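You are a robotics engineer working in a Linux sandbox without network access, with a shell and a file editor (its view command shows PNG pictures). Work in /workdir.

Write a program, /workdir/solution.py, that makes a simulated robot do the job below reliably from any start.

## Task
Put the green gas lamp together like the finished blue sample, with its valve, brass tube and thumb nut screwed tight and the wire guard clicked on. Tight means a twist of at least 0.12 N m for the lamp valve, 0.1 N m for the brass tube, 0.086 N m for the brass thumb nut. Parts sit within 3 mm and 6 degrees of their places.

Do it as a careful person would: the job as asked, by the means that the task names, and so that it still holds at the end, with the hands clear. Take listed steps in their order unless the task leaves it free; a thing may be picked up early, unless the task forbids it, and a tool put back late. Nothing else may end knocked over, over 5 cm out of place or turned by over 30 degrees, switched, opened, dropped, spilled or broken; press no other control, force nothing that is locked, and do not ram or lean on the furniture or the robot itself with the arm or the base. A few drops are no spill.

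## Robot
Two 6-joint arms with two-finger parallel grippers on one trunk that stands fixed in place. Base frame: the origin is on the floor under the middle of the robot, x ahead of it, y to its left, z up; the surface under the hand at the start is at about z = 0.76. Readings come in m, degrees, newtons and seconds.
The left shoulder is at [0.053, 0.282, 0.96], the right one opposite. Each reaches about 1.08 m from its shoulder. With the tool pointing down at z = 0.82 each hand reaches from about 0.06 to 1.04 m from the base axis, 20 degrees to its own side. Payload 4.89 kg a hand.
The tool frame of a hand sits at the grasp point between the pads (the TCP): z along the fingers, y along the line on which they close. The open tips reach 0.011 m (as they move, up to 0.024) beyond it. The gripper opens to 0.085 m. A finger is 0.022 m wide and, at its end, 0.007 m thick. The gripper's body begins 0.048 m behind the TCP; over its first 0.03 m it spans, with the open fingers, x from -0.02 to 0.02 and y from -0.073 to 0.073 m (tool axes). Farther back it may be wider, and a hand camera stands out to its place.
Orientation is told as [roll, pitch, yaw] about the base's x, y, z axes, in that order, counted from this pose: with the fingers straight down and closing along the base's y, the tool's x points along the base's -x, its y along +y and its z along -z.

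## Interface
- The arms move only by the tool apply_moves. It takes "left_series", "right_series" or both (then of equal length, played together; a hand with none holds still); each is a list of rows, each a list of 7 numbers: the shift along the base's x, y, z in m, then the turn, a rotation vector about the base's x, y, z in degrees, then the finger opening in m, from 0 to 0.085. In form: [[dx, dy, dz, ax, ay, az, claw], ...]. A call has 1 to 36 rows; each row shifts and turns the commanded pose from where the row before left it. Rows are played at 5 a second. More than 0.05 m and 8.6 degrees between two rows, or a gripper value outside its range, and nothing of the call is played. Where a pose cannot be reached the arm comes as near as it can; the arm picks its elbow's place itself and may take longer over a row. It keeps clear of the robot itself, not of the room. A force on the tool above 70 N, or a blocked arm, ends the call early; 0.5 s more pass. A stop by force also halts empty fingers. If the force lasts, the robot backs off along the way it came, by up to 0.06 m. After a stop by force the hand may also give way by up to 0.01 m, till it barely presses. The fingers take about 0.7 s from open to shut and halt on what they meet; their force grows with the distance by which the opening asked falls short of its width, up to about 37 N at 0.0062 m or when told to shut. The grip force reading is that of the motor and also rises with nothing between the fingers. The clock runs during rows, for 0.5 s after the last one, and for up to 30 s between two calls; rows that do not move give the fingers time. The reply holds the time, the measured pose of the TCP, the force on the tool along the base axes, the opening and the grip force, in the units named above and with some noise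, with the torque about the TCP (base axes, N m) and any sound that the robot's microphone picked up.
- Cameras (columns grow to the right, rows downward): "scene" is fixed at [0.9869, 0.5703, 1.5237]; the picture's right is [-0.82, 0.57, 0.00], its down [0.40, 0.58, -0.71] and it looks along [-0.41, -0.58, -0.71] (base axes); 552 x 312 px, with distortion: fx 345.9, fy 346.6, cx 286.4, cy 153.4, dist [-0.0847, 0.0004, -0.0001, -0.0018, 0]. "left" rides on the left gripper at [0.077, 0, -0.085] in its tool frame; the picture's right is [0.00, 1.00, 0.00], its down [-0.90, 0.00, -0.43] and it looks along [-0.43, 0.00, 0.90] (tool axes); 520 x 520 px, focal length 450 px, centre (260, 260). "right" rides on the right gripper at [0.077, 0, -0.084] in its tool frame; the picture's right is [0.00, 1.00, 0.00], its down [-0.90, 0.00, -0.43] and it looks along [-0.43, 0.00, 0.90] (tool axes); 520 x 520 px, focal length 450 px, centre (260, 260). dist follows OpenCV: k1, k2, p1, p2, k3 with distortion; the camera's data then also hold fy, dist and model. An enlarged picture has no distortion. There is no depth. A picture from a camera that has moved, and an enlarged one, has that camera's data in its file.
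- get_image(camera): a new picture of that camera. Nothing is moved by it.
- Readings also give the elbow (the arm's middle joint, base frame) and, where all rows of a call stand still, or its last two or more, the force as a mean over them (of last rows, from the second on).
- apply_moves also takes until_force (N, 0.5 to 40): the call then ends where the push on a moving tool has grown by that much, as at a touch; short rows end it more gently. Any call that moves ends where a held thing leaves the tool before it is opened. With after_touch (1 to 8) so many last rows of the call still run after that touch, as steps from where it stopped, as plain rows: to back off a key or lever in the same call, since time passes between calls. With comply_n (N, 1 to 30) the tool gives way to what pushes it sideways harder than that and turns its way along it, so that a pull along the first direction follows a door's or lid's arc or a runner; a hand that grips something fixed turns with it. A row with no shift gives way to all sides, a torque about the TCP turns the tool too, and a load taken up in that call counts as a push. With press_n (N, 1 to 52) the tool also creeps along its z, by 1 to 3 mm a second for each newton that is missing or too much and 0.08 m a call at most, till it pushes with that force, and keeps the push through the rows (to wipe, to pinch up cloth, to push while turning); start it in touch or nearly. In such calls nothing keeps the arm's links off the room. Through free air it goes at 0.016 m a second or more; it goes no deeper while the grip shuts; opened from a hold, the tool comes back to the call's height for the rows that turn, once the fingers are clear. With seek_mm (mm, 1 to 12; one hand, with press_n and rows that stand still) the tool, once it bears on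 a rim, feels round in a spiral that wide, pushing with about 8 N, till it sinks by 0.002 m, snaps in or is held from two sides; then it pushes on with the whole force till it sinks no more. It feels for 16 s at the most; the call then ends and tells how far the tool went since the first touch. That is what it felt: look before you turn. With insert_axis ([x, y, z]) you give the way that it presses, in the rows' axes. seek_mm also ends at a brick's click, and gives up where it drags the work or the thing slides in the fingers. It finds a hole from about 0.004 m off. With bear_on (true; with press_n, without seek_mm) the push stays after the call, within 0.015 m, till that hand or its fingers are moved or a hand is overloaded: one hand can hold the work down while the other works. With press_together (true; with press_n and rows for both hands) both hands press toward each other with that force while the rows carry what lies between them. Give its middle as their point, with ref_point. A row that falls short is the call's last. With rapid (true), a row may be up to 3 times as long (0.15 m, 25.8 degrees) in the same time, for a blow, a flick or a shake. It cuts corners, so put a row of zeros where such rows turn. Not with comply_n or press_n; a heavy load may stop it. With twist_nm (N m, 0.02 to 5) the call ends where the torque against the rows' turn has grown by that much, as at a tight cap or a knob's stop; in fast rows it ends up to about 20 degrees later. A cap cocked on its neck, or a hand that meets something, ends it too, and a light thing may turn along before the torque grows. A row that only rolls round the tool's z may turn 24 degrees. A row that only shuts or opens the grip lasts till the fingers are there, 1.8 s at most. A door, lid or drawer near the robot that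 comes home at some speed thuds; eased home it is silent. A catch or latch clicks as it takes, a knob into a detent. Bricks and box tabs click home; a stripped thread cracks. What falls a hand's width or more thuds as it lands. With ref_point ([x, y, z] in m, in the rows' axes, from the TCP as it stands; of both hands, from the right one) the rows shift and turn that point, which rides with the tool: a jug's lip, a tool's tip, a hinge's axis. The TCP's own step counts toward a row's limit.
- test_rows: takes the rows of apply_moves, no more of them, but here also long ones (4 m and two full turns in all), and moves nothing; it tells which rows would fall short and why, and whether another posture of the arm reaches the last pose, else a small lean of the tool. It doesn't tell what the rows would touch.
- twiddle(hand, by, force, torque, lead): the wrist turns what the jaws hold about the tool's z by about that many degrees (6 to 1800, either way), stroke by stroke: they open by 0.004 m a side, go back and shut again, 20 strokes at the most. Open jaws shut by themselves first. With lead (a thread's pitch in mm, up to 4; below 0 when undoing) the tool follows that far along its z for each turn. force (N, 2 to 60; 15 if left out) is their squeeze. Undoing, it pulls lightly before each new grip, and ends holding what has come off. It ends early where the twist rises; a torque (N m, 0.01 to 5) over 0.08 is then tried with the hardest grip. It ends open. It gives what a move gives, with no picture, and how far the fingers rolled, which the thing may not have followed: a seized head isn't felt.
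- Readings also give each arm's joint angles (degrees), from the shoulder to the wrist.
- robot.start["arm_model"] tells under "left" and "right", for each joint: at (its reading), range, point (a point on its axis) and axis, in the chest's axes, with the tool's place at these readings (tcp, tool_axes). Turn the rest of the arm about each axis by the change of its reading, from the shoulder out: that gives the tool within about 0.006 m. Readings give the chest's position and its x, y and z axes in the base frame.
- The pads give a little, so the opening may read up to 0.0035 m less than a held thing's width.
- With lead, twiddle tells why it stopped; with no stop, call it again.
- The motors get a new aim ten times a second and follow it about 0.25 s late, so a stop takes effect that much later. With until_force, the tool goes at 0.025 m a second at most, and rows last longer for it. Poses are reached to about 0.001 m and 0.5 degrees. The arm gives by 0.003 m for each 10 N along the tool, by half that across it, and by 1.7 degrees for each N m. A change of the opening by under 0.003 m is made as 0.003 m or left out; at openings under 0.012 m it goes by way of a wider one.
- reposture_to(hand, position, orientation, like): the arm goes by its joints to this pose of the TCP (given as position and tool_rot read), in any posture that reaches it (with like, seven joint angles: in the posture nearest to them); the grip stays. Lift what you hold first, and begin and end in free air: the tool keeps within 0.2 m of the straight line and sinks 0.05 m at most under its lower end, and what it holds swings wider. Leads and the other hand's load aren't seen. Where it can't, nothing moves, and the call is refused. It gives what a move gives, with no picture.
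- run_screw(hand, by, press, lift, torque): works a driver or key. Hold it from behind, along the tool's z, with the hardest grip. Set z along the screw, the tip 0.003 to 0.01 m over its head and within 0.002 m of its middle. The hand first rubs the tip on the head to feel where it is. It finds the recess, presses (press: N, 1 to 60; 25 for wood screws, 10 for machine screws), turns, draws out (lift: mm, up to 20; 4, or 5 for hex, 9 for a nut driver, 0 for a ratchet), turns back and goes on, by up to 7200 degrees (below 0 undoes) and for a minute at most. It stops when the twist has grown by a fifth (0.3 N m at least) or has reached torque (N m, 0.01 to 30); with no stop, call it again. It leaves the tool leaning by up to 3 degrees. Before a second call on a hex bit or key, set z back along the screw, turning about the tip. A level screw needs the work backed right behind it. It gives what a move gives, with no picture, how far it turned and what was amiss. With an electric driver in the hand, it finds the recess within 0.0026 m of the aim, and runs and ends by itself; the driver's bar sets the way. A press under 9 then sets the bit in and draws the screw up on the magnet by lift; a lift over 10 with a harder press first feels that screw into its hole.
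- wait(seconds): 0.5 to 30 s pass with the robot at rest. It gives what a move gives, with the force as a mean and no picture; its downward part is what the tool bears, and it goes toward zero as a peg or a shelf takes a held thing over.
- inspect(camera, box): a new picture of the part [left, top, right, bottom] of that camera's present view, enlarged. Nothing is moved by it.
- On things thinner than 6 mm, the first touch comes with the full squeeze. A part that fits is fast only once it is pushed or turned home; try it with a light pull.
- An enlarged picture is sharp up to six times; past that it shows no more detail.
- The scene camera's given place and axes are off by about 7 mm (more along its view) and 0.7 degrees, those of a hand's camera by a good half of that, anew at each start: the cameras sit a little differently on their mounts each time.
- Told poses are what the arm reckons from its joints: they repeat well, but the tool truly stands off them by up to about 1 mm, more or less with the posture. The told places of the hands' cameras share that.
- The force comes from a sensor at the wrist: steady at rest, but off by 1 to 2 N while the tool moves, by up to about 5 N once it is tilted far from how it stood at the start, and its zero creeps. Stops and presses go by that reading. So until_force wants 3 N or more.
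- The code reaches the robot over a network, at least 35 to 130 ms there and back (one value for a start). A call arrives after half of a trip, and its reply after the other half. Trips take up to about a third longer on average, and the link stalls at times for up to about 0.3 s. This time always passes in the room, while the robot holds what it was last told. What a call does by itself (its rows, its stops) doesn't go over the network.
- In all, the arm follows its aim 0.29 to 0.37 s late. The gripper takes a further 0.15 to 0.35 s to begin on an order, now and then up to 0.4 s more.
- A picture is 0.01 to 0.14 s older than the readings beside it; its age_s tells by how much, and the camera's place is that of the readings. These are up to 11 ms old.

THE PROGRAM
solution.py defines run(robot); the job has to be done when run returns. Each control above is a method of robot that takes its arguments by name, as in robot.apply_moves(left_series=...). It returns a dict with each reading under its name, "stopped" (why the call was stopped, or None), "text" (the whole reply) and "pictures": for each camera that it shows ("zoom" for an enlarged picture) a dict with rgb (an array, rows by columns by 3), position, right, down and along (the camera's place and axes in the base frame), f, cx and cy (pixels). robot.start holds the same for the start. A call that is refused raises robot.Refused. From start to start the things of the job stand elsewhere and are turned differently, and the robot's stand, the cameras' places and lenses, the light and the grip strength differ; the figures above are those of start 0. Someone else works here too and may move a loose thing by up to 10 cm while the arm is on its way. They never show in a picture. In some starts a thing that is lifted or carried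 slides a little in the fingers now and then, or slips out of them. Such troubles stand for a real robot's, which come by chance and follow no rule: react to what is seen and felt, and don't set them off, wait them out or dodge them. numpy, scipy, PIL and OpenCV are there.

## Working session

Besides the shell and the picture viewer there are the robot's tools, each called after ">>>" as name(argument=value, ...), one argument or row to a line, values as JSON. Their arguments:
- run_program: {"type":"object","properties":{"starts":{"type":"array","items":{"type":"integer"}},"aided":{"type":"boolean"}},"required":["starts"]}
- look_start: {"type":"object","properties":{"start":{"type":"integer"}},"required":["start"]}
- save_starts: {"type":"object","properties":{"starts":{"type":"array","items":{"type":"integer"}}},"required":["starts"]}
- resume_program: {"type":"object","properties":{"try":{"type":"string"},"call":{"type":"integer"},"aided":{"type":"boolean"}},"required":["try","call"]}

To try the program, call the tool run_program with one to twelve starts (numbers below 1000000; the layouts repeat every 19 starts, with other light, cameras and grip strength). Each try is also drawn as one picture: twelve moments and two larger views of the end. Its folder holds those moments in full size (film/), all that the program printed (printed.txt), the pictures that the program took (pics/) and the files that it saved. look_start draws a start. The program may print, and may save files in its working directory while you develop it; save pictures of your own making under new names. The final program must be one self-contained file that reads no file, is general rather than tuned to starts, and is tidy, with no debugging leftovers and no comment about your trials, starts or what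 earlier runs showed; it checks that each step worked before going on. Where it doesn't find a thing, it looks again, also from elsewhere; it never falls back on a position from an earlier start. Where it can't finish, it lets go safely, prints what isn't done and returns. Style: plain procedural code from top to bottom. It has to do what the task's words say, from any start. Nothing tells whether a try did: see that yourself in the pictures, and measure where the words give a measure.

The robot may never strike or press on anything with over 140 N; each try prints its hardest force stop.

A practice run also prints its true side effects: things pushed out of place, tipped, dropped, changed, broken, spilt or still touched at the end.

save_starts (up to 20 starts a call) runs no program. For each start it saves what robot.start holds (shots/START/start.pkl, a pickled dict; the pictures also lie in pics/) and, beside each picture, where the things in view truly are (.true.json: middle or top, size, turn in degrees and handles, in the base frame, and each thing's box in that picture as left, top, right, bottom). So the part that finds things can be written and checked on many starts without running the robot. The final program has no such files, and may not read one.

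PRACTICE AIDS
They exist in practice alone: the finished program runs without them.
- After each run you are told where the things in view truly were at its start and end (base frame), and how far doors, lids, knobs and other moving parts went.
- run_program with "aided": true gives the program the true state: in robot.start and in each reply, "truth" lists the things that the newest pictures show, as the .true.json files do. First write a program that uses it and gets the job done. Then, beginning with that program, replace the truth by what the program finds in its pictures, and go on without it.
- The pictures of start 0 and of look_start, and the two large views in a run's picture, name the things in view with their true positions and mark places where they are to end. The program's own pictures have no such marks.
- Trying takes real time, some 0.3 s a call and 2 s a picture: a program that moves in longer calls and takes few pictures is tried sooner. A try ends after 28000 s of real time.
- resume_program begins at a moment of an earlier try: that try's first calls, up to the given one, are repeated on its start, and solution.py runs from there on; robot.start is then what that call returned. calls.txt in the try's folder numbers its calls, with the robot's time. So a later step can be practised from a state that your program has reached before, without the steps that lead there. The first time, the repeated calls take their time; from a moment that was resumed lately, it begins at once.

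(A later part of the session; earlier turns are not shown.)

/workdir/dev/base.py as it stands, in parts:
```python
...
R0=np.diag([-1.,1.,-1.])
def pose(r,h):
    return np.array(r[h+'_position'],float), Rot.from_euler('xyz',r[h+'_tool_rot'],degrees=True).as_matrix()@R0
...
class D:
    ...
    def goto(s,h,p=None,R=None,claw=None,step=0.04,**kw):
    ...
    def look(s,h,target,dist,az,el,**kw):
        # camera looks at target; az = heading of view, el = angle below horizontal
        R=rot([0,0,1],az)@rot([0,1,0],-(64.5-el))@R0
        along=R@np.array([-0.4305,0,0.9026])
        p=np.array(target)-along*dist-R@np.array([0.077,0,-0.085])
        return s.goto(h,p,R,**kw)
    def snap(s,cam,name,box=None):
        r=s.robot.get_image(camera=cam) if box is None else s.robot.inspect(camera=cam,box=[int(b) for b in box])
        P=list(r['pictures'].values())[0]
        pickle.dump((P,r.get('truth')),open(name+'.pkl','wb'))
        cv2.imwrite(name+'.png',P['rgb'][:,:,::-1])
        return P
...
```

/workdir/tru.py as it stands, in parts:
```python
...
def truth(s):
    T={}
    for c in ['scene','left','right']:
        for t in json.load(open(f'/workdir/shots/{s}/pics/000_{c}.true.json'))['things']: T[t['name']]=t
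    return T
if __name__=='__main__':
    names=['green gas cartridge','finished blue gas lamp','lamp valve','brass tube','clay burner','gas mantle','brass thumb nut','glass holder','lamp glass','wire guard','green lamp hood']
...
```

>>> run_program(
  starts=[5],
  aided=true,
)

```text
start 5: the program ran to its end; ended at 5 s after 11 calls; force stops 0; side effects: none; picture: runs/003_start5/film.png
truly, at the start (base frame, m): green gas cartridge middle [0.755, -0.02, 0.811], turned -90.0 degrees; glass holder middle [0.647, 0.115, 0.767], turned -92.0 degrees; clay burner middle [0.628, -0.325, 0.77], turned 167.0 degrees; gas mantle middle [0.627, -0.092, 0.776], turned 33.0 degrees; lamp glass middle [0.719, 0.254, 0.799], turned 81.0 degrees; green lamp hood middle [0.75, 0.149, 0.771], turned 1.0 degrees; lamp valve middle [0.631, 0.023, 0.774], turned 64.0 degrees; brass tube middle [0.757, -0.164, 0.768], turned 51.0 degrees; wire guard middle [0.873, 0.192, 0.786], turned 67.0 degrees; brass thumb nut middle [0.718, -0.24, 0.766], turned -71.0 degrees; finished blue gas lamp middle [0.86, -0.29, 0.887], turned -90.0 degrees
truly, at the end (base frame, m): green gas cartridge middle [0.755, -0.02, 0.811], turned -90.0 degrees; glass holder middle [0.647, 0.115, 0.767], turned -92.0 degrees; clay burner middle [0.628, -0.325, 0.77], turned 167.0 degrees; gas mantle middle [0.627, -0.092, 0.776], turned 33.0 degrees; lamp glass middle [0.719, 0.254, 0.799], turned 81.0 degrees; green lamp hood middle [0.75, 0.149, 0.771], turned 1.0 degrees; lamp valve middle [0.631, 0.023, 0.774], turned 64.0 degrees; brass tube middle [0.757, -0.164, 0.768], turned 51.0 degrees; wire guard middle [0.873, 0.192, 0.786], turned 67.0 degrees; brass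 thumb nut middle [0.718, -0.24, 0.766], turned -71.0 degrees; finished blue gas lamp middle [0.86, -0.29, 0.887], turned -90.0 degrees; pepper mill middle [1.02, -0.25, 0.85], turned 90.0 degrees; sugar bowl lid middle [1.03, -0.45, 0.836], turned 90.0 degrees; salt shaker middle [1.04, -0.17, 0.804], turned 90.0 degrees; sugar bowl middle [1.03, -0.45, 0.792], turned 90.0 degrees; marmalade jar middle [1.03, -0.05, 0.822], turned -90.0 degrees
ft_joint angles: [8.2, -1.1, 0.0, 98.9, 97.8, 90.0, 8.3]
left_elbow: [0.051, 0.414, 1.3848]
right_position: [0.6469, -0.29, 1.0359]
right_tool_rot: [0.3, -39.2, 0.0]
right_ft_force: [-1.3, 0.0, -0.2]
right_torque: [0.04, -0.14, -0.01]
right_grip_width: 0.0851
right_grip_force: 0.1
right_joint angles: [-0.7, 4.4, 0.0, 120.3, 163.9, 89.2, -0.6]
right_elbow: [0.093, -0.4132, 1.3841]
right joints allow a turn about the tool's z of: [170.0, -170.0]
chest position: [0.0001, 0.0001, 0.96]
chest axes: [[1.0, 0.0, -0.0001], [0.0, 1.0, 0.0], [0.0001, 0.0, 1.0]] dict_keys(['stopped', 'text', 't', 'left_position', 'left_tool_rot', 'left_ft_force', 'left_torque', 'left_grip_width', 'left_grip_force', 'left_joint angles', 'left_elbow', 'right_position', 'right_tool_rot', 'right_ft_force', 'right_torque', 'right_grip_width', 'right_grip_force', 'right_joint angles', 'right_elbow', "right joints allow a turn about the tool's z of", 'chest position', 'chest axes', 'truth', 'pictures']) dict_keys([])
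t: 3.1
left_position: [0.5163, 0.2185, 1.0895]
left_tool_rot: [0.0, 0.0, 0.0]
left_ft_force: [0.1, 0.1, 0.0]
left_torque: [-0.01, 0.01, 0.01]
left_grip_width: 0.0851
left_grip_force: 0.0
left_joint angles: [8.3, -1.1, 0.0, 98.9, 97.9, 90.0, 8.3]
left_elbow: [0.051, 0.414, 1.3848]
right_position: [0.732, -0.2896, 0.9799]
right_tool_rot: [0.3, -61.7, -0.5]
right_ft_force: [-0.8, 0.0, 0.0]
right_torque: [0.06, -0.03, 0.01]
right_grip_width: 0.0851
right_grip_force: 0.1
right_joint angles: [-0.4, 27.8, 0.0, 119.4, 208.9, 89.8, 0.0]
right_elbow: [0.2581, -0.4141, 1.336]
right joints allow a turn about the tool's z of: [170.0, -170.0]
chest position: [0.0001, 0.0001, 0.96]
chest axes: [[1.0, 0.0001, -0.0001], [-0.0001, 1.0, 0.0], [0.0001, 0.0, 1.0]]
t: 5.2
left_position: [0.5163, 0.2185, 1.0895]
left_tool_rot: [0.0, 0.0, 0.0]
left_ft_force: [0.5, 0.2, 0.0]
left_torque: [-0.02, 0.06, 0.01]
left_grip_width: 0.0851
left_grip_force: 0.0
left_joint angles: [8.3, -1.1, 0.0, 98.9, 97.9, 90.0, 8.3]
left_elbow: [0.051, 0.414, 1.3848]
right_position: [0.7662, -0.2901, 1.0621]
right_tool_rot: [-0.6, -24.7, 0.1]
right_ft_force: [-0.5, -0.3, 0.3]
right_torque: [0.06, -0.06, 0.01]
right_grip_width: 0.0851
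right_grip_force: 0.0
right_joint angles: [-0.2, 19.4, 0.0, 88.6, 132.6, 90.4, -0.3]
right_elbow: [0.2008, -0.4129, 1.3611]
right joints allow a turn about the tool's z of: [170.0, -170.0]
chest position: [-0.0, 0.0001, 0.96]
chest axes: [[1.0, 0.0, -0.0001], [0.0, 1.0, 0.0], [0.0001, 0.0, 1.0]]
```

```bash
cd /workdir; ls runs/003_start5 runs/003_start5/*/; cat runs/003_start5/calls.txt; head -c 1500 runs/003_start5/printed.txt; cat > dev/mont.py <<'E'
import sys,cv2,numpy as np
def mont(files,out,cols=3,size=520):
    ims=[]
    for f in files:
        i=cv2.imread(f) if isinstance(f,str) else f
        s=size/max(i.shape[:2]); i=cv2.resize(i,None,fx=s,fy=s,interpolation=cv2.INTER_AREA if s<1 else cv2.INTER_CUBIC)
        c=np.zeros((size,size,3),np.uint8); c[:i.shape[0],:i.shape[1]]=i[:size,:size]
        if isinstance(f,str): cv2.putText(c,f.split('/')[-1][:-4],(4,14),0,0.45,(0,255,255),1)
        ims.append(c)
    while len(ims)%cols: ims.append(ims[0]*0)
    cv2.imwrite(out,np.vstack([np.hstack(ims[r:r+cols]) for r in range(0,len(ims),cols)]))
if __name__=='__main__':
    mont(sys.argv[3:],'/workdir/pics/m.png',int(sys.argv[1]),int(sys.argv[2]))
E
python3 dev/mont.py 3 520 runs/003_start5/s_*.png
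```

```text
runs/003_start5:
calls.txt
film
film.png
pics
printed.txt
s_a.pkl
s_a.png
s_b.pkl
s_b.png
s_b1.pkl
s_b1.png
s_b2.pkl
s_b2.png
s_b3.pkl
s_b3.png
s_c.pkl
s_c.png
s_c1.pkl
s_c1.png
s_c2.pkl
s_c2.png
solution.py

runs/003_start5/film/:
00_0s.png
01_0s.png
02_0s.png
03_5s.png
04_5s.png
05_5s.png
06_5s.png
07_5s.png
08_5s.png
09_5s.png
10_5s.png
11_5s.png

runs/003_start5/pics/:
000_left.json
000_left.png
000_right.json
000_right.png
000_scene.json
000_scene.png
002_right.json
002_right.png
004_right.json
004_right.png
005_zoom.json
005_zoom.png
006_zoom.json
006_zoom.png
007_zoom.json
007_zoom.png
010_right.json
010_right.png
011_zoom.json
011_zoom.png
012_zoom.json
012_zoom.png
1 1.8 s apply_moves
2 1.8 s get_image
3 3.1 s apply_moves
4 3.2 s get_image
5 3.3 s inspect
6 3.3 s inspect
7 3.4 s inspect
8 5.2 s apply_moves
9 5.2 s get_image
10 5.3 s inspect
11 5.3 s inspect
dict_keys(['stopped', 'text', 't', 'left_position', 'left_tool_rot', 'left_ft_force', 'left_torque', 'left_grip_width', 'left_grip_force', 'left_joint angles', 'left_elbow', 'right_position', 'right_tool_rot', 'right_ft_force', 'right_torque', 'right_grip_width', 'right_grip_force', 'right_joint angles', 'right_elbow', 'chest position', 'chest axes', 'truth', 'pictures', 'arm_model'])
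[{'name': 'green gas cartridge', 'centre': [0.755, -0.02, 0.811], 'size': [0.16, 0.146, 0.103], 'yaw': -90.0, 'tilt': 0, 'foot_top_z': [0.76, 0.863]}, {'name': 'glass holder', 'centre': [0.647, 0.115, 0.767], 'size': [0.065, 0.065, 0.015], 'yaw': -92.0, 'tilt': 0, 'foot_top_z': [0.76, 0.775]}, {'name': 'clay burner', 'centre': [0.628, -0.325, 0.77], 'size': [0.022, 0.022, 0.021], 'yaw': 167.0, 'tilt': 0, 'foot_top_z': [0.76, 0.781]}, {'name': 'gas mantle', 'centre': [0.627, -0.092, 0.776], 'size': [0.021, 0.021, 0.033], 'yaw': 33.0, 'tilt': 0, 'foot_top_z': [0.76, 0.793]}, {'name': 'lamp glass', 'centre': [0.719, 0.254, 0.799], 'size': [0.05, 0.05, 0.078], 'yaw': 81.0, 'tilt': 0, 'foot_top_z': [0.76, 0.838]}, {'name': 'green lamp hood', 'centre': [0.75, 0.149, 0.771], 'size': [0.076, 0.076, 0.021], 'yaw': 1.0, 'tilt': 0, 'foot_top_z': [0.76, 0.781]}, {'name': 'lamp valve', 'centre': [0.631, 0.023, 0.774], 'size': [0.032, 0.045, 0.043], 'yaw': 64.0, 'tilt': 90, 'foot_top_z': [0.754, 0.795]}, {'name': 'brass tube', 'centre': [0.757, -0.164, 0.768], 'size': [0.017, 0.017, 0.035], 'yaw': 51.0, 'tilt
```

View /workdir/pics/m.png

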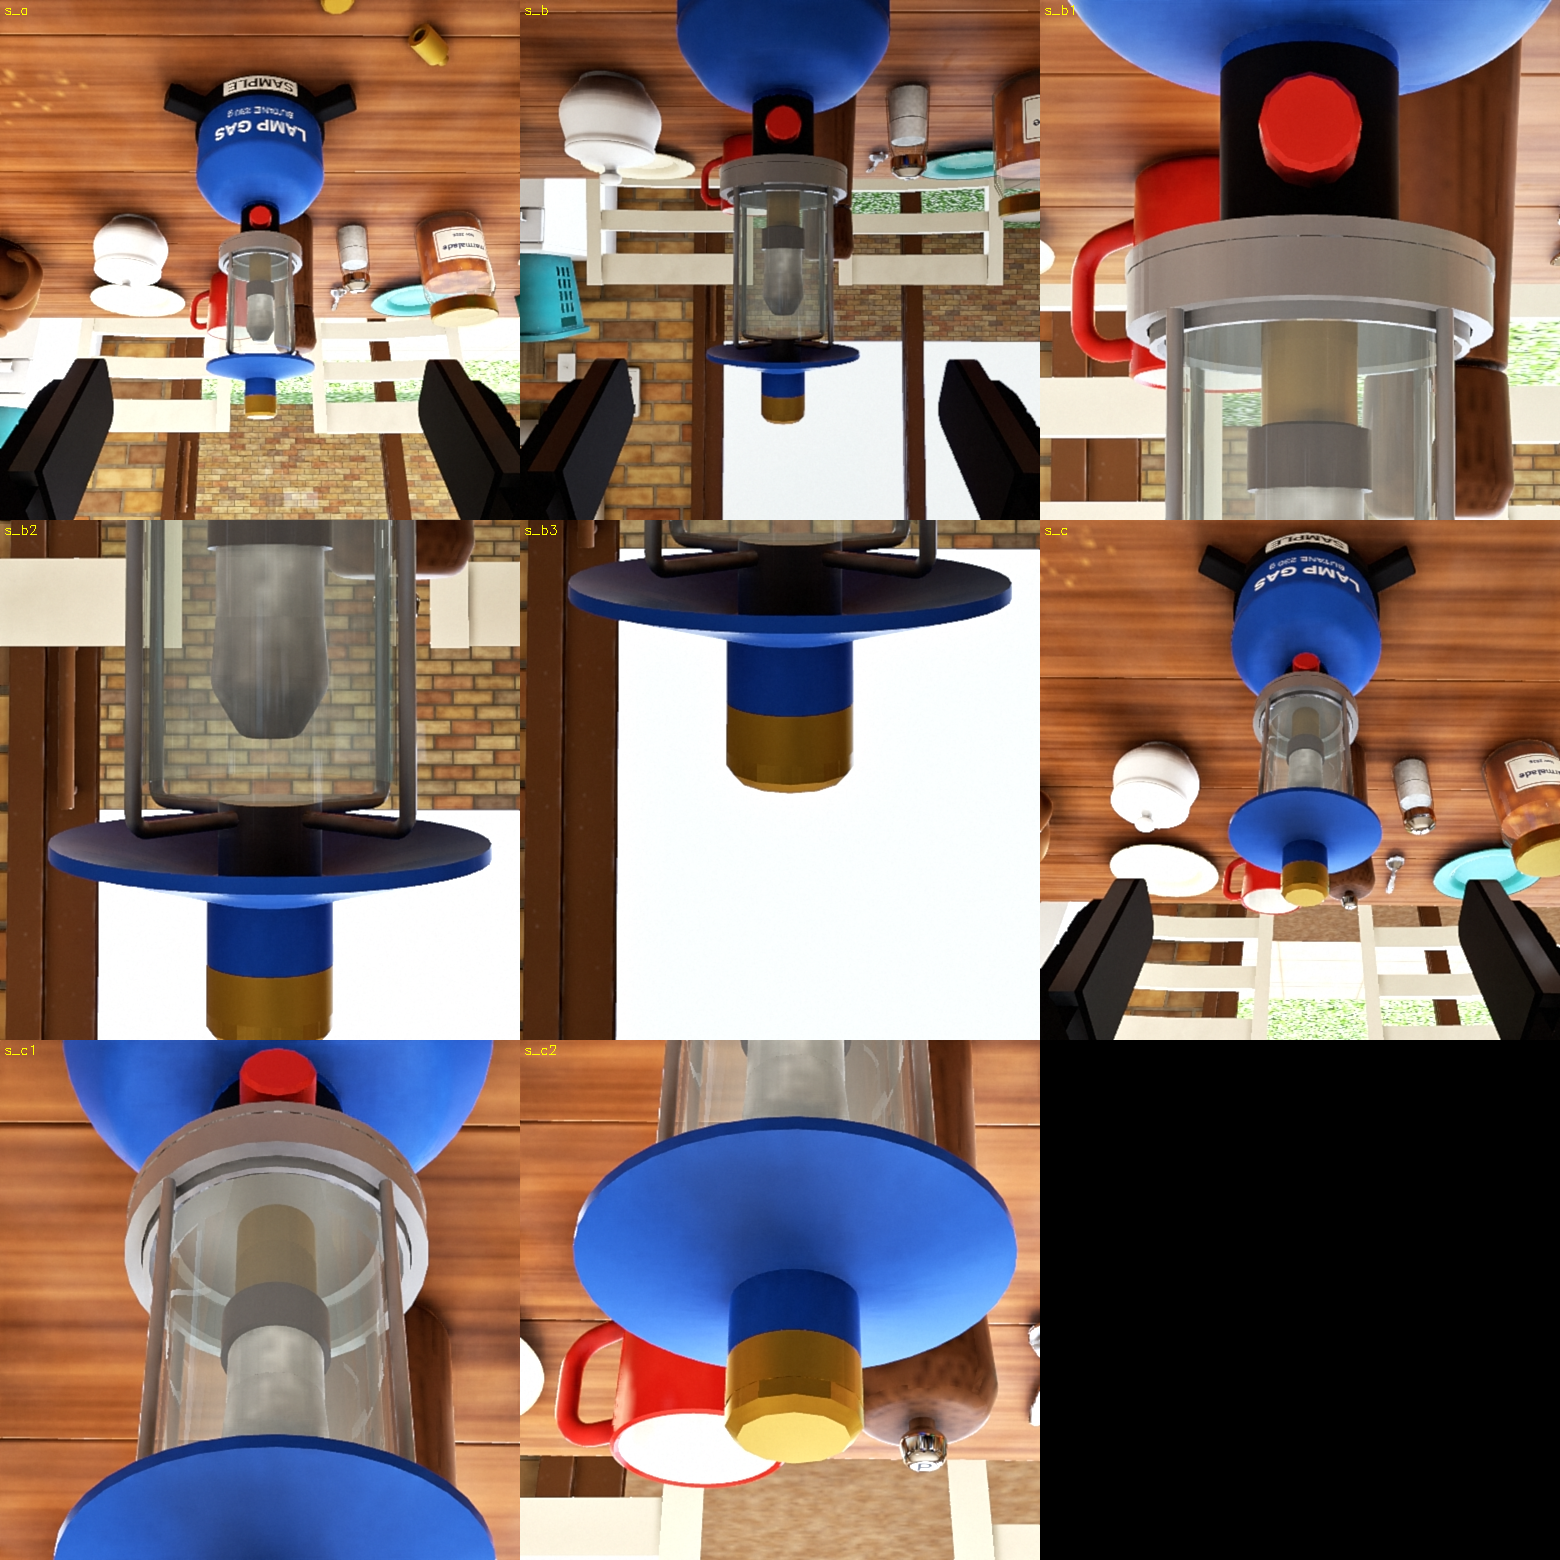

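```bash
cd /workdir; cat >> dev/base.py <<'E'
def proj(P,X):
    X=np.asarray(X,float)-P['position']
    z=X@P['along']
    return np.stack([P['cx']+P['f']*(X@P['right'])/z,P['cy']+P['f']*(X@P['down'])/z],-1)
E
cat dev/base.py > solution.py; cat >> solution.py <<'E'
def run(robot):
    d=D(robot)
    T={t['name']:t for t in robot.start['truth']}
    def see(h,name,tag,c,size,views):
        for i,(dist,az,el) in enumerate(views):
            r=d.look(h,c,dist,az,el)
            w=max(87,size/dist*450)/2
            d.snap(h,'p_%s%d'%(tag,i),[260-w,260-w,260+w,260+w])
        p,R=pose(d.r,h); d.goto(h,[p[0],p[1],1.05])
    C=lambda n:np.array(T[n]['centre'])
    d.goto('right',[0.5,-0.25,1.05])
    see('right','clay burner','burner',C('clay burner'),0.04,[(0.2,0,90),(0.2,0,30)])
    see('right','x','nut',C('brass thumb nut'),0.04,[(0.2,0,90),(0.22,0,30)])
    see('right','x','mantle',C('gas mantle'),0.045,[(0.2,0,90),(0.2,0,30)])
    see('right','x','tube',C('brass tube'),0.05,[(0.2,0,90),(0.24,-39,40)])
    see('right','x','cart',[0.755,-0.02,0.855],0.05,[(0.2,0,90),(0.22,20,15)])
    d.goto('right',[0.5,-0.3,1.05],R0)
    see('left','x','valve',C('lamp valve'),0.065,[(0.22,0,90),(0.24,-26,35),(0.24,-116,50)])
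    see('left','x','holder',C('glass holder'),0.08,[(0.2,0,90),(0.22,0,28)])
    see('left','x','hood',C('green lamp hood'),0.09,[(0.22,0,90),(0.26,0,25)])
    see('left','x','glass',C('lamp glass'),0.11,[(0.25,0,90),(0.26,0,25)])
    see('left','x','guard',C('wire guard'),0.14,[(0.25,0,90),(0.3,-23,40),(0.3,-113,50)])
E
```

```text
(no output)
```

>>> run_program(
  starts=[5],
  aided=true,
)

```text
start 5: the program ran to its end; ended at 78 s after 56 calls; force stops 0; side effects: none; picture: runs/004_start5/film.png
truly, at the start (base frame, m): green gas cartridge middle [0.755, -0.02, 0.811], turned -90.0 degrees; glass holder middle [0.647, 0.115, 0.767], turned -92.0 degrees; clay burner middle [0.628, -0.325, 0.77], turned 167.0 degrees; gas mantle middle [0.627, -0.092, 0.776], turned 33.0 degrees; lamp glass middle [0.719, 0.254, 0.799], turned 81.0 degrees; green lamp hood middle [0.75, 0.149, 0.771], turned 1.0 degrees; lamp valve middle [0.631, 0.023, 0.774], turned 64.0 degrees; brass tube middle [0.757, -0.164, 0.768], turned 51.0 degrees; wire guard middle [0.873, 0.192, 0.786], turned 67.0 degrees; brass thumb nut middle [0.718, -0.24, 0.766], turned -71.0 degrees; finished blue gas lamp middle [0.86, -0.29, 0.887], turned -90.0 degrees
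truly, at the end (base frame, m): green gas cartridge middle [0.755, -0.02, 0.811], turned -90.0 degrees; glass holder middle [0.647, 0.115, 0.767], turned -92.0 degrees; clay burner middle [0.628, -0.325, 0.77], turned 167.0 degrees; gas mantle middle [0.627, -0.092, 0.776], turned 33.0 degrees; lamp glass middle [0.719, 0.254, 0.799], turned 81.0 degrees; green lamp hood middle [0.75, 0.149, 0.771], turned 1.0 degrees; lamp valve middle [0.631, 0.023, 0.774], turned 64.0 degrees; brass tube middle [0.757, -0.164, 0.768], turned 51.0 degrees; wire guard middle [0.873, 0.192, 0.786], turned 67.0 degrees; brass thumb nut middle [0.718, -0.24, 0.766], turned -71.0 degrees; dial middle [0.92, 0.32, 0.808], turned to 0.0 degrees (shut 0.0, open 355.0); kitchen timer middle [0.92, 0.32, 0.777], turned -110.0 degrees; butter dish lid middle [1.06, 0.17, 0.804], turned 100.0 degrees; butter dish middle [1.06, 0.17, 0.768], turned 100.0 degrees; marmalade jar middle [1.03, -0.05, 0.822], turned -90.0 degrees; finished blue gas lamp middle [0.86, -0.29, 0.887], turned -90.0 degrees
truly, parts that move: dial turns from 0 (shut) to 355 (open) degrees: 0 at the start, 0 to 0 on the way, 0 at the end
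```

```bash
cd /workdir; python3 dev/mont.py 5 380 runs/004_start5/p_*.png; ls runs/004_start5/p_*.png | wc -l
```

```text
22
```

View /workdir/pics/m.png

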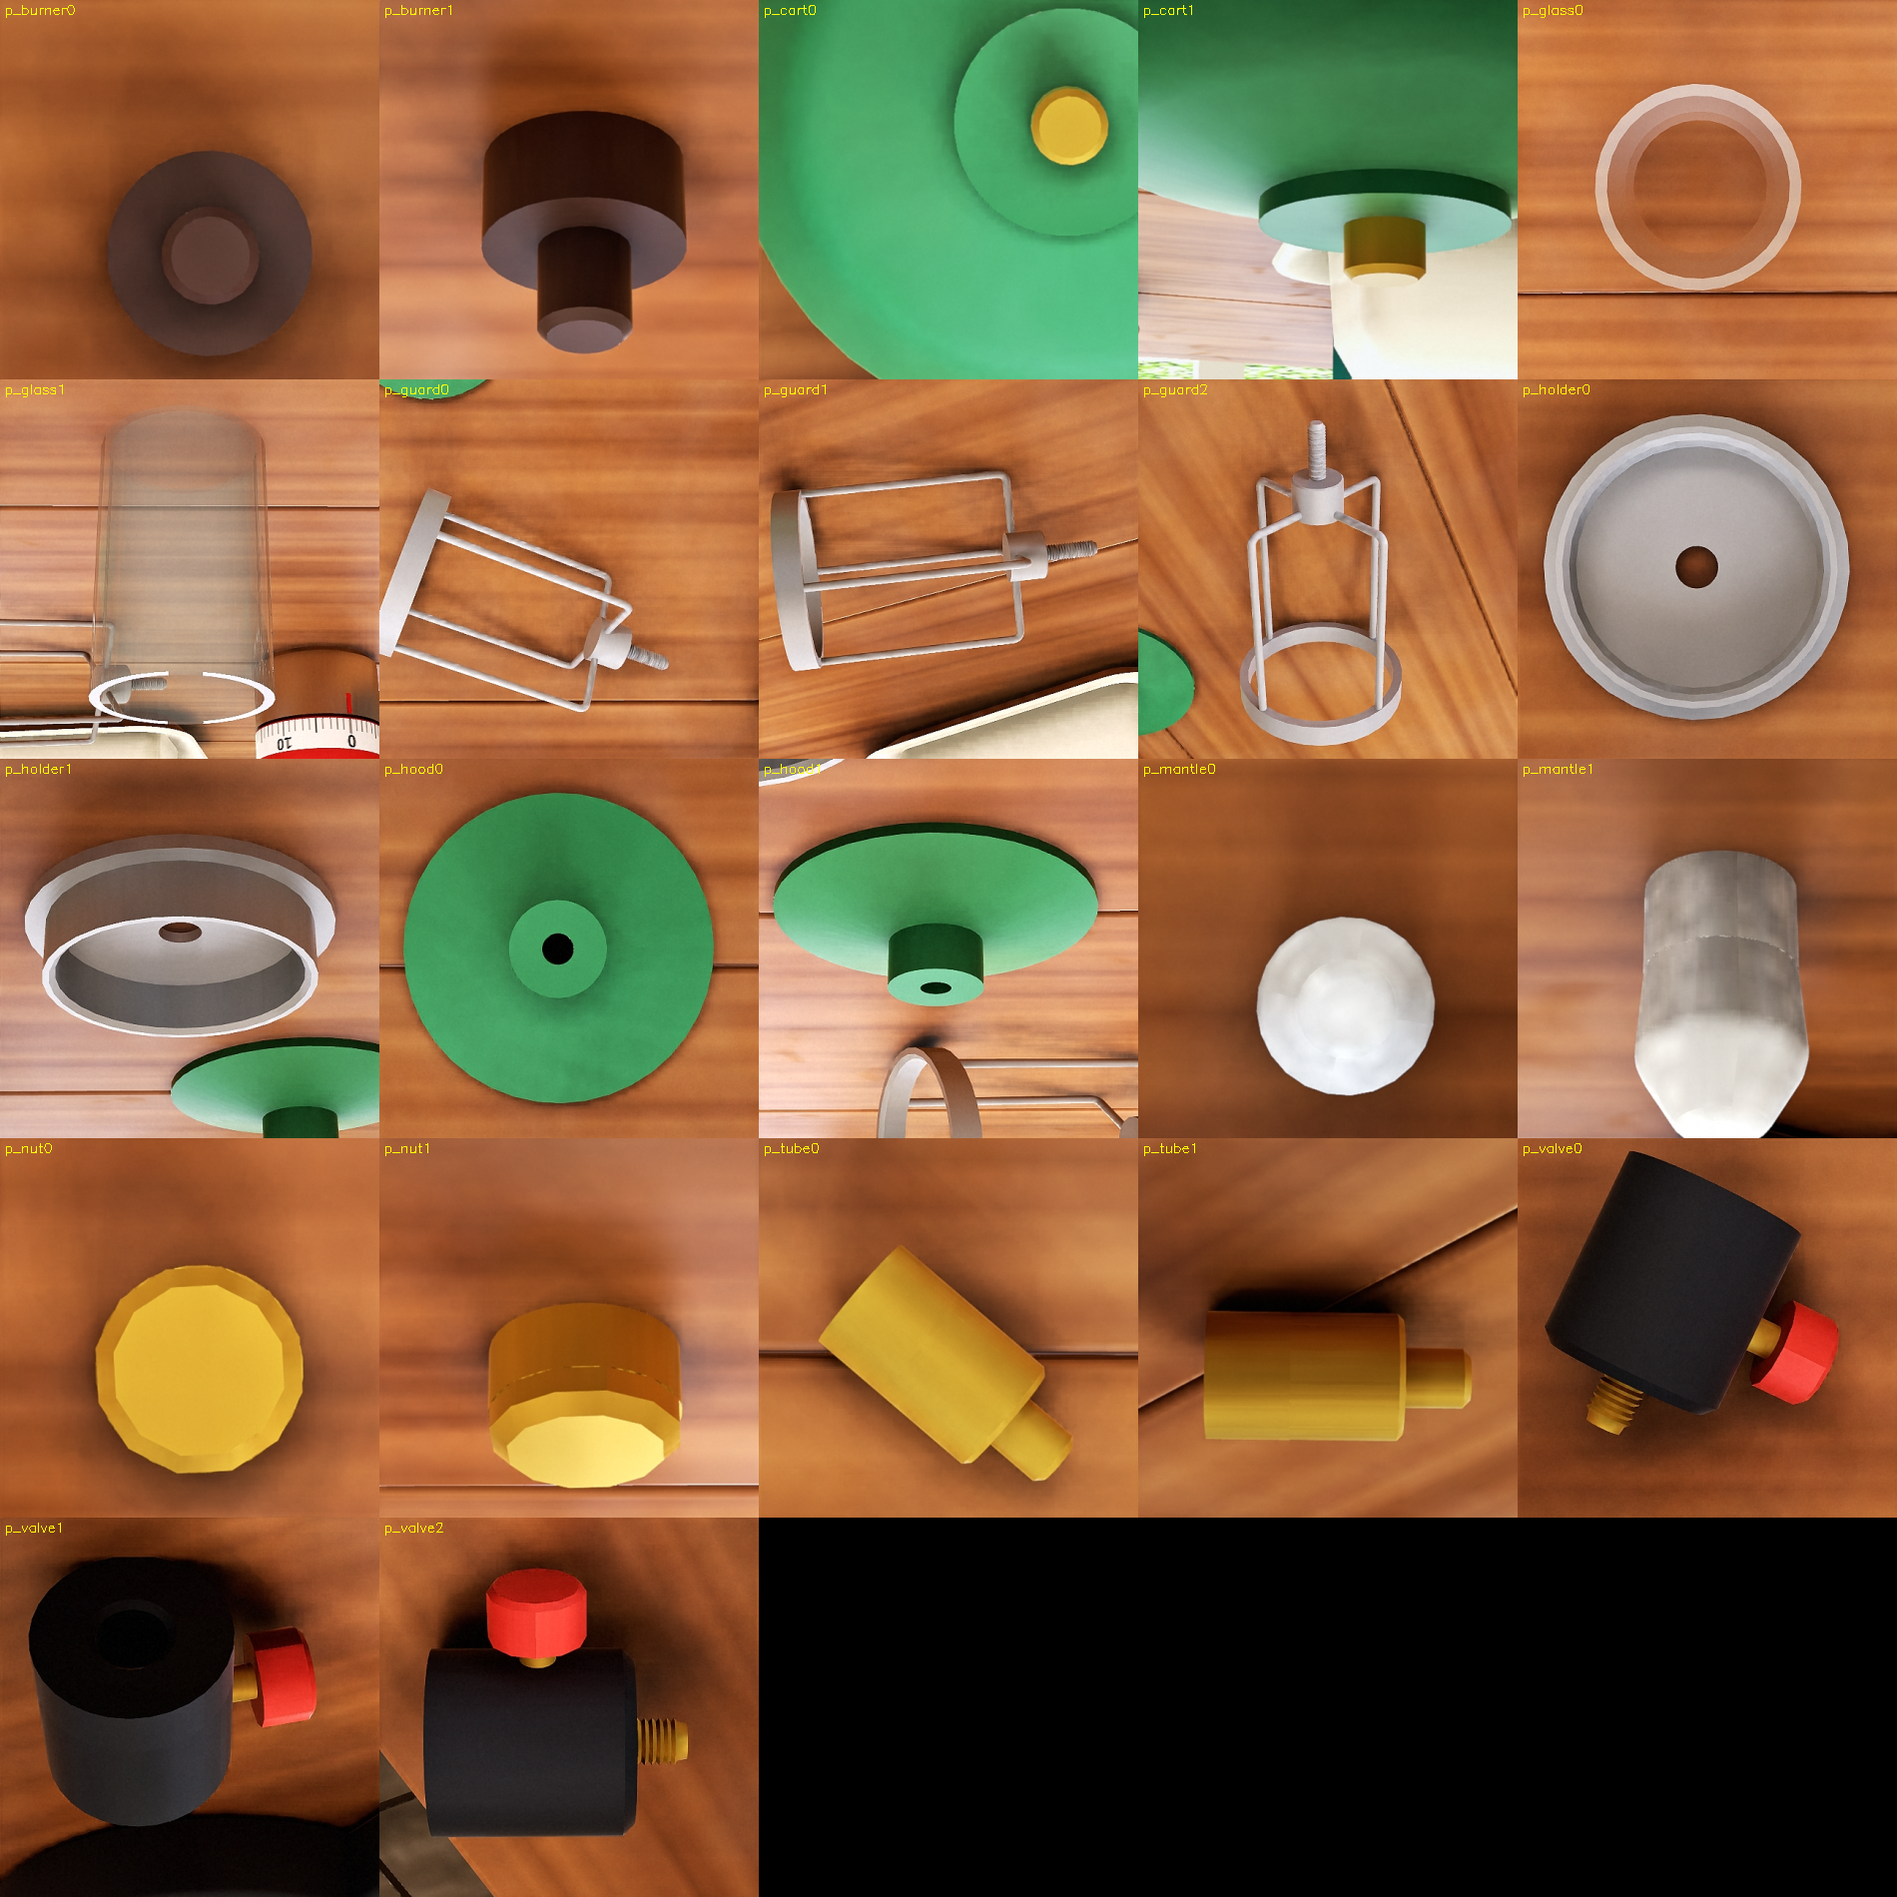

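```bash
cd /workdir; cat > dev/kin_test.py <<'E'
import pickle,numpy as np
from scipy.spatial.transform import Rotation as Rot
for s in [0,1,7]:
    d=pickle.load(open(f'shots/{s}/start.pkl','rb'))
    for h in ['left','right']:
        m=d['arm_model'][h]
        P=np.array(m['point']);A=np.array(m['axis']);q=np.array(m['at']);tcp=np.array(m['tcp']);Rt=np.array(m['tool_axes'])
        # undo to zero
        for j in range(6,-1,-1):
            if j==2: continue
            R=Rot.from_rotvec(A[j]/np.linalg.norm(A[j])*np.radians(-q[j])).as_matrix()
            for k in range(j+1,7):
                P[k]=P[j]+R@(P[k]-P[j]);A[k]=R@A[k]
            tcp=P[j]+R@(tcp-P[j]);Rt=Rt@R.T
        np.set_printoptions(precision=4,suppress=True,linewidth=200)
        print(s,h,P.ravel(),'\n  ',A.round(2).ravel(),tcp,Rt.round(3).ravel())
E
python3 dev/kin_test.py
python3 -c "
import cv2,pickle,numpy as np
ims=[]
for s in [18,14,11]:
    P=pickle.load(open(f'shots/{s}/start.pkl','rb'))['pictures']
    a=np.zeros((520,552,3),np.uint8);a[:312]=P['scene']['rgb']
    ims.append(np.hstack([a,P['right']['rgb'],P['left']['rgb']]))
cv2.imwrite('pics/m.png',np.vstack(ims)[:,:,::-1])
"
```

```text
0 left [0.06   0.42   0.     0.06   0.282  0.     0.06   0.282  0.     0.0601 0.413  0.425  0.0601 0.4129 0.817  0.0601 0.286  0.817  0.1601 0.186  0.817 ] 
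   [ 0.  0. -1. -0.  1.  0.  0.  0.  0. -0.  1. -0.  0. -1.  0.  1.  0. -0. -0.  1. -0.] [0.1602 0.0439 0.817 ] [-1. -0.  0. -0. -0. -1.  0. -1.  0.]
0 right [ 0.06   -0.42    0.      0.06   -0.282   0.      0.06   -0.282   0.      0.06   -0.413   0.425   0.06   -0.413   0.817   0.0599 -0.286   0.817   0.1599 -0.186   0.817 ] 
   [ 0.  0.  1. -0.  1.  0.  0.  0.  0. -0.  1.  0.  0. -1. -0. -1. -0. -0. -0.  1. -0.] [ 0.1599 -0.0439  0.8171] [-1. -0.  0.  0.  0.  1. -0.  1. -0.]
1 left [0.06   0.42   0.     0.06   0.282  0.     0.06   0.282  0.     0.06   0.413  0.4249 0.06   0.413  0.8169 0.06   0.2861 0.8169 0.16   0.1861 0.8169] 
   [ 0.  0. -1. -0.  1.  0.  0.  0.  0. -0.  1.  0.  0. -1.  0.  1.  0. -0. -0.  1.  0.] [0.16   0.044  0.8169] [-1. -0.  0. -0.  0. -1.  0. -1. -0.]
1 right [ 0.06   -0.42    0.      0.06   -0.282   0.      0.06   -0.282   0.      0.0601 -0.413   0.425   0.0601 -0.413   0.8169  0.0601 -0.286   0.8169  0.1601 -0.186   0.8169] 
   [ 0.  0.  1. -0.  1.  0.  0.  0.  0. -0.  1. -0.  0. -1.  0. -1. -0.  0. -0.  1. -0.] [ 0.1601 -0.0439  0.8169] [-1. -0.  0.  0.  0.  1. -0.  1. -0.]
7 left [0.06   0.42   0.     0.06   0.282  0.     0.06   0.282  0.     0.06   0.413  0.425  0.0601 0.413  0.817  0.0601 0.286  0.817  0.1601 0.186  0.817 ] 
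   [ 0.  0. -1. -0.  1.  0.  0.  0.  0. -0.  1.  0.  0. -1. -0.  1.  0.  0.  0.  1. -0.] [0.1601 0.044  0.817 ] [-1.  0. -0.  0. -0. -1. -0. -1.  0.]
7 right [ 0.06   -0.42    0.      0.06   -0.282   0.      0.06   -0.282   0.      0.06   -0.413   0.425   0.0601 -0.413   0.817   0.0601 -0.286   0.817   0.16   -0.186   0.817 ] 
   [ 0.  0.  1. -0.  1.  0.  0.  0.  0. -0.  1. -0.  0. -1. -0. -1. -0.  0. -0.  1. -0.] [ 0.1601 -0.044   0.817 ] [-1. -0.  0.  0.  0.  1. -0.  1. -0.]
```

View /workdir/pics/m.png

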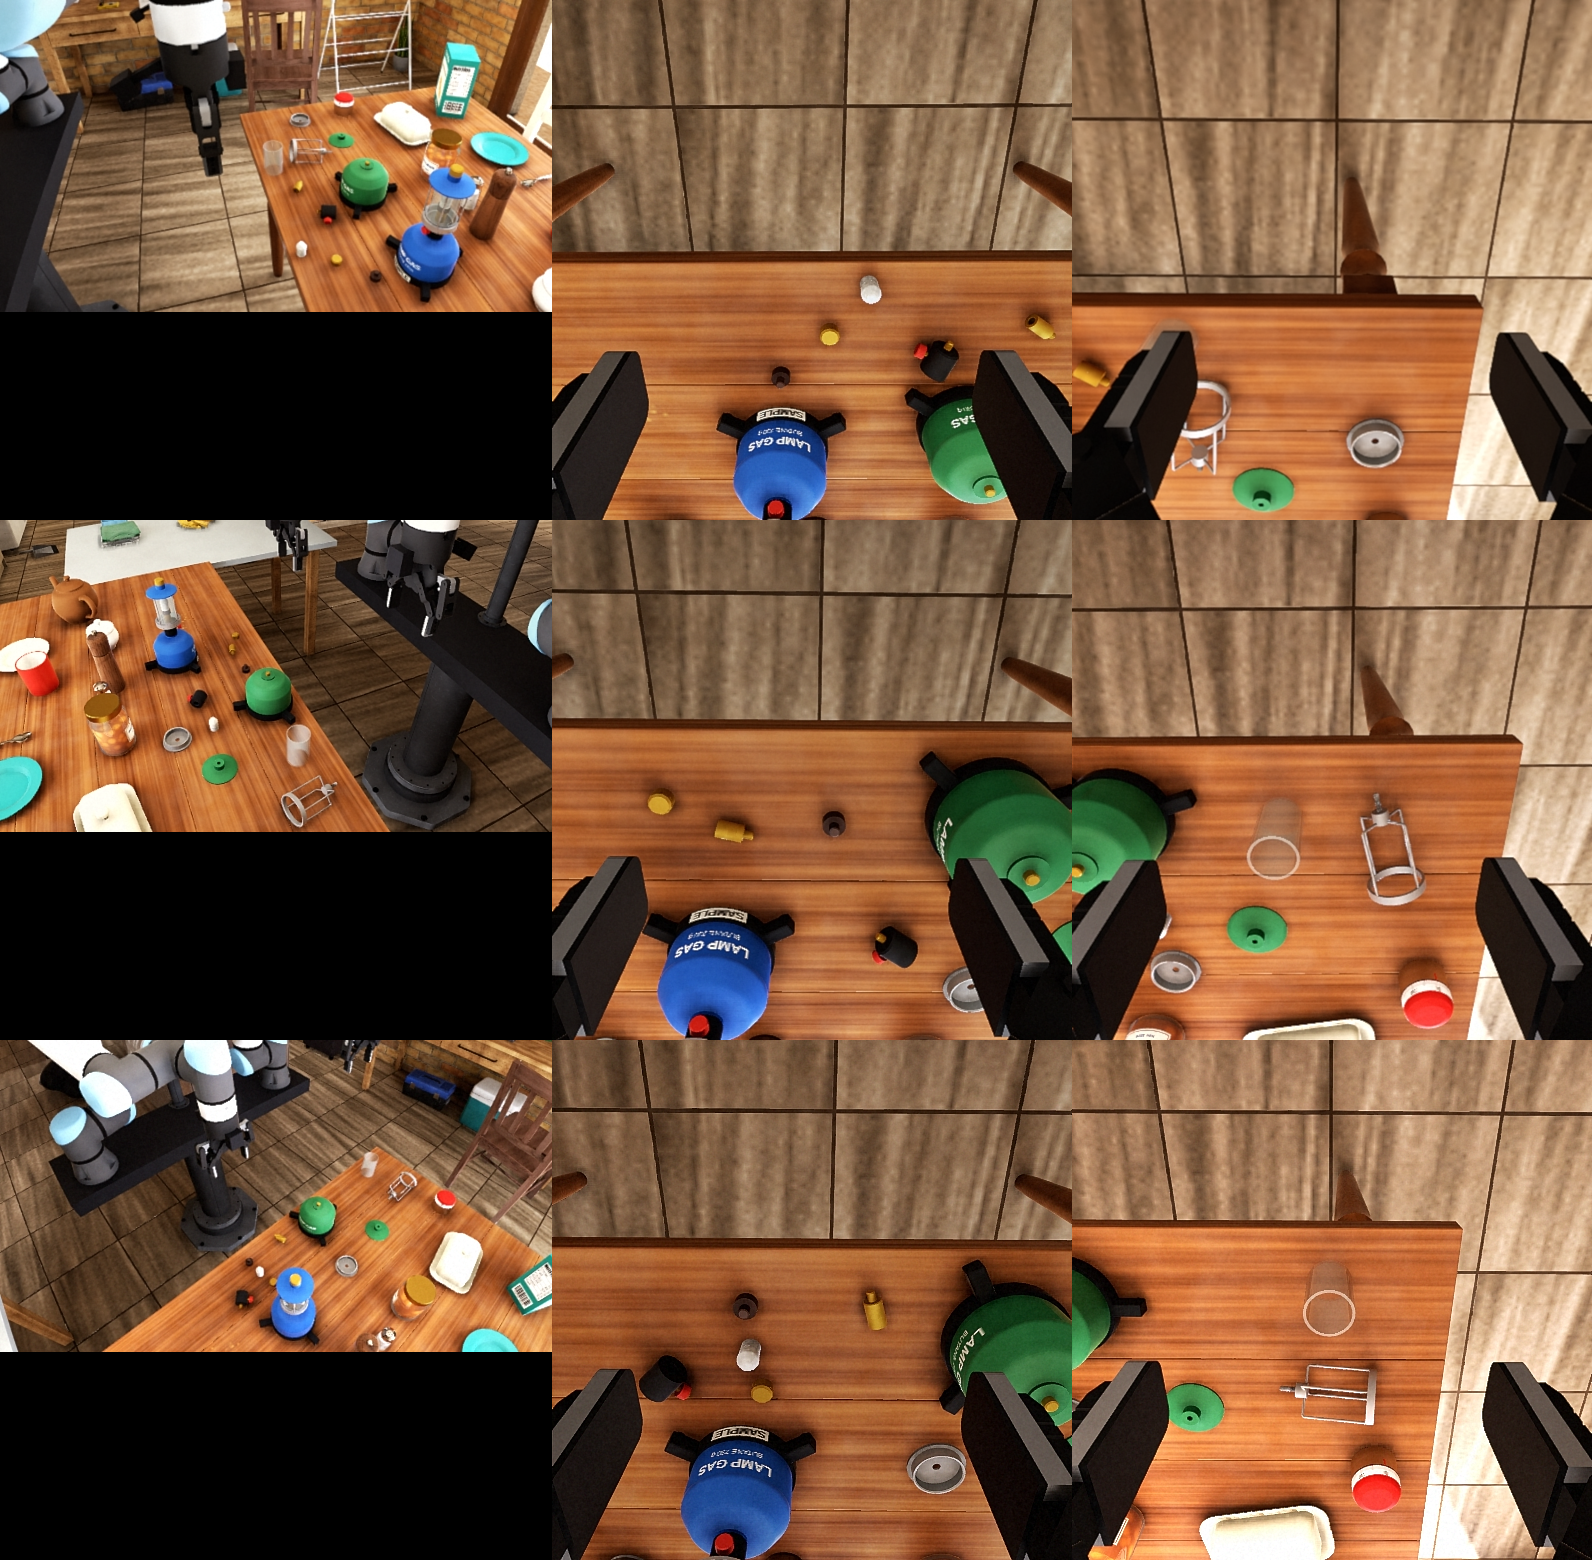

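```bash
cd /workdir; cat > dev/base.py <<'E'
import numpy as np, cv2, pickle, time
from scipy.spatial.transform import Rotation as Rot
np.set_printoptions(precision=4,suppress=True,linewidth=200)
R0=np.diag([-1.,1.,-1.]); UP=np.array([0,0,1.])
SIDE={'left':1,'right':-1}
def pose(r,h):
    return np.array(r[h+'_position'],float), Rot.from_euler('xyz',r[h+'_tool_rot'],degrees=True).as_matrix()@R0
def rot(ax,deg):
    ax=np.array(ax,float); return Rot.from_rotvec(ax/np.linalg.norm(ax)*np.radians(deg)).as_matrix()
def tool(yaw,pitch=0):
    return rot(UP,yaw)@rot([0,1,0],-pitch)@R0
def ik(h,p,R):
    s=SIDE[h]; z=R[:,2]; d=p-0.242*z-[0.06,0.42*s,0.96]
    psi=np.arctan2(d[1],d[0])+np.arcsin(s*0.134/np.hypot(d[0],d[1]))
    u=np.array([np.cos(psi),np.sin(psi),0]); n=np.array([-u[1],u[0],0])
    q6=np.arccos(np.clip(-s*z@n,-1,1)); m=(z@n)*n-z; e=np.cross(n,m/np.linalg.norm(m))
    phi=np.arctan2(-e[2],e@u); a,b=d@u-0.1*np.cos(phi),d[2]+0.1*np.sin(phi)
    c=(a*a+b*b-0.425**2-0.392**2)/(2*0.425*0.392)
    if c>1: return None
    q4=np.arccos(c); q2=np.arctan2(a,b)-np.arctan2(0.392*np.sin(q4),0.425+0.392*c)
    q7=-s*np.arctan2(R[:,0]@np.cross(z,-e),R[:,0]@-e)
    return np.degrees([-s*psi,q2,q4,q2+q4-phi,q6,q7])
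def fk(h,q):
    s=SIDE[h]; q1,q2,q4,q5,q6,q7=np.radians(q); psi=-s*q1; phi=q2+q4-q5
    u=np.array([np.cos(psi),np.sin(psi),0]); n=np.array([-u[1],u[0],0])
    e=u*np.cos(phi)-UP*np.sin(phi)
    W=np.array([0.06,0.42*s,0.96])+0.425*(u*np.sin(q2)+UP*np.cos(q2))+0.392*(u*np.sin(q2+q4)+UP*np.cos(q2+q4))-s*0.134*n+0.1*e
    z=-s*n*np.cos(q6)-np.cross(e,n)*np.sin(q6); x=-e*np.cos(q7)-s*np.cross(z,-e)*np.sin(q7)
    return W+0.242*z,np.stack([x,np.cross(z,x),z],1)
def proj(P,X):
    X=np.asarray(X,float)-P['position']
    z=X@P['along']
    return np.stack([P['cx']+P['f']*(X@P['right'])/z,P['cy']+P['f']*(X@P['down'])/z],-1)
class D:
    def __init__(s,robot):
        s.robot=robot; s.r=robot.start; s.claw={h:min(0.085,s.r[h+'_grip_width']) for h in('left','right')}; s.n=0
        for h in s.claw:
            if s.r[h+'_grip_force']>8: s.claw[h]=0
    def show(s,h,tag=''):
        r=s.r; print(tag,'t',r['t'],r[h+'_position'],r[h+'_tool_rot'],'F',r[h+'_ft_force'],'T',r[h+'_torque'],'w',r[h+'_grip_width'],r[h+'_grip_force'],r['stopped'] or '',*[f'{k}={v}' for k,v in r.items() if not k.startswith(('left','right','chest')) and k not in('t','text','stopped','truth','pictures','arm_model')])
        ex=[l for l in r['text'].split('\n') if not l.startswith(('left','right','chest','t:'))]
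        if ex: print('    ',ex)
    def rows(s,h,rows,**kw):
        rows=[list(map(float,r))+[s.claw[h]] for r in rows]
        for i in range(0,len(rows),36):
            s.r=s.robot.apply_moves(**{h+'_series':rows[i:i+36]},**kw)
            if s.r['stopped']: break
        return s.r
    def goto(s,h,p=None,R=None,claw=None,step=0.04,settle=2,**kw):
        p0,Ra=pose(s.r,h)
        p=p0 if p is None else np.array(p,float); R=Ra if R is None else R
        if claw is not None: s.claw[h]=claw
        qa,qb=ik(h,p0,Ra),ik(h,p,R)
        assert qb is not None and abs(qb[5])<174,qb
        big=np.abs(qa-qb)[3:].max()>40
        rv=Rot.from_matrix(R@Ra.T).as_rotvec(degrees=True)
        n=int(max(1,np.ceil(np.linalg.norm(p-p0)/step),np.ceil(np.linalg.norm(rv)/8)))
        while True:
            if big:
                Rs=[fk(h,qa+(qb-qa)*t)[1] for t in np.linspace(0,1,n+1)]
                rvs=[Rot.from_matrix(b@a.T).as_rotvec(degrees=True) for a,b in zip(Rs,Rs[1:])]
            else: rvs=[rv/n]*n
            if np.linalg.norm(rvs,axis=1).max()<8.3: break
            n+=1
        s.rows(h,[list((p-p0)/n)+list(v) for v in rvs]+[[0]*6]*settle,**kw)
        if s.r['stopped'] and not kw: print('STOP',s.r['stopped'])
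        return s.r
    def by(s,h,v,**kw): return s.goto(h,pose(s.r,h)[0]+v,**kw)
    def grip(s,h,w,n=2):
        s.claw[h]=w; return s.rows(h,[[0]*6]*n)
    def look(s,h,target,dist,az,el,**kw):
        R=tool(az,64.5-el)
        along=R@np.array([-0.4305,0,0.9026])
        p=np.array(target)-along*dist-R@np.array([0.077,0,-0.085])
        return s.goto(h,p,R,**kw)
    def snap(s,cam,name,box=None):
        r=s.robot.get_image(camera=cam) if box is None else s.robot.inspect(camera=cam,box=[int(b) for b in box])
        P=list(r['pictures'].values())[0]
        pickle.dump((P,r.get('truth'),{k:v for k,v in s.r.items() if k not in('pictures',)}),open(name+'.pkl','wb'))
        cv2.imwrite(name+'.png',P['rgb'][:,:,::-1])
        s.truth={t['name']:t for t in r.get('truth') or []}
        return P
    def zoom(s,cam,name,X,size):
        p,R=pose(s.r,cam); C=p+R@[0.077,0,-0.085]; v=R.T@(np.array(X)-C)
        z=v@[-0.4305,0,0.9026]; u=260+450*v[1]/z; w=260+450*(v@[-0.9026,0,-0.4305])/z; k=max(44,size/z*225)
        u,w=np.clip([u,w],k,520-k)
        return s.snap(cam,name,[u-k,w-k,u+k,w+k])
E
python3 - <<'E'
import sys; sys.path.insert(0,'/workdir/dev')
from base import *
d=pickle.load(open('/workdir/shots/0/start.pkl','rb'))
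for h in SIDE:
    q=ik(h,*pose(d,h)); print(q,d[h+'_joint angles'],fk(h,q))
print(ik('right',*pose({'right_position':[0.7662, -0.2901, 1.0621],'right_tool_rot':[-0.6, -24.7, 0.1]},'right')),[-0.2, 19.4, 0.0, 88.6, 132.6, 90.4, -0.3])
E
cat dev/base.py > solution.py; cat >> solution.py <<'E'
def run(robot):
    d=D(robot); h='right'
    t0=time.time()
    d.goto(h,[0.63,-0.2,0.85],tool(0),settle=0); d.show(h,'settle0')
    for i in range(3):
        d.rows(h,[[0]*6]); d.show(h)
    d.goto(h,[0.63,-0.2,0.81],tool(30),settle=2); d.show(h,'settle2')
    d.rows(h,[[0]*6]*3); d.show(h)
    d.goto(h,[0.63,-0.2,0.80],tool(0))
    for w in [0.085,0.07,0.06,0.05,0.032,0.02,0.008,0.0]:
        d.grip(h,w); d.show(h,'grip %.3f'%w)
        d.snap(h,'f_%02d'%(w*1000))
        d.by(h,[0,0,-0.035],step=0.002,settle=0,until_force=3); d.show(h,'  touch')
        d.r=robot.wait(seconds=0.5); d.show(h,'  wait')
        d.goto(h,[0.63,-0.2,0.795]); d.show(h,'  up')
    d.goto(h,[0.63,-0.2,0.95],claw=0.085)
    print('real',time.time()-t0)
    d.look(h,[0.755,-0.03,0.86],0.2,0,90); d.snap(h,'c0'); print(d.truth.get('green gas cartridge'))
    d.look(h,[0.755,-0.03,0.81],0.3,30,25); d.snap(h,'c1')
    d.look(h,[0.755,-0.03,0.81],0.3,0,50); d.snap(h,'c2')
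    print('real',time.time()-t0)
E
```

```text
[ 3.085   8.4991 85.9828 94.4819 90.      3.085 ] [3.1, 8.5, 0.0, 86.0, 94.5, 90.0, 3.1] (array([0.6056, 0.2564, 1.1077]), array([[-1., -0., -0.],
       [ 0.,  1., -0.],
       [ 0., -0., -1.]]))
[  8.4398  12.877   90.9239 103.801   90.       8.4398] [8.5, 12.9, 0.0, 90.9, 103.8, 90.0, 8.4] (array([ 0.6095, -0.203 ,  1.0388]), array([[-1., -0., -0.],
       [ 0.,  1., -0.],
       [ 0., -0., -1.]]))
[ -0.165   19.3648  88.5838 132.6508  90.4892  -0.2408] [-0.2, 19.4, 0.0, 88.6, 132.6, 90.4, -0.3]
```

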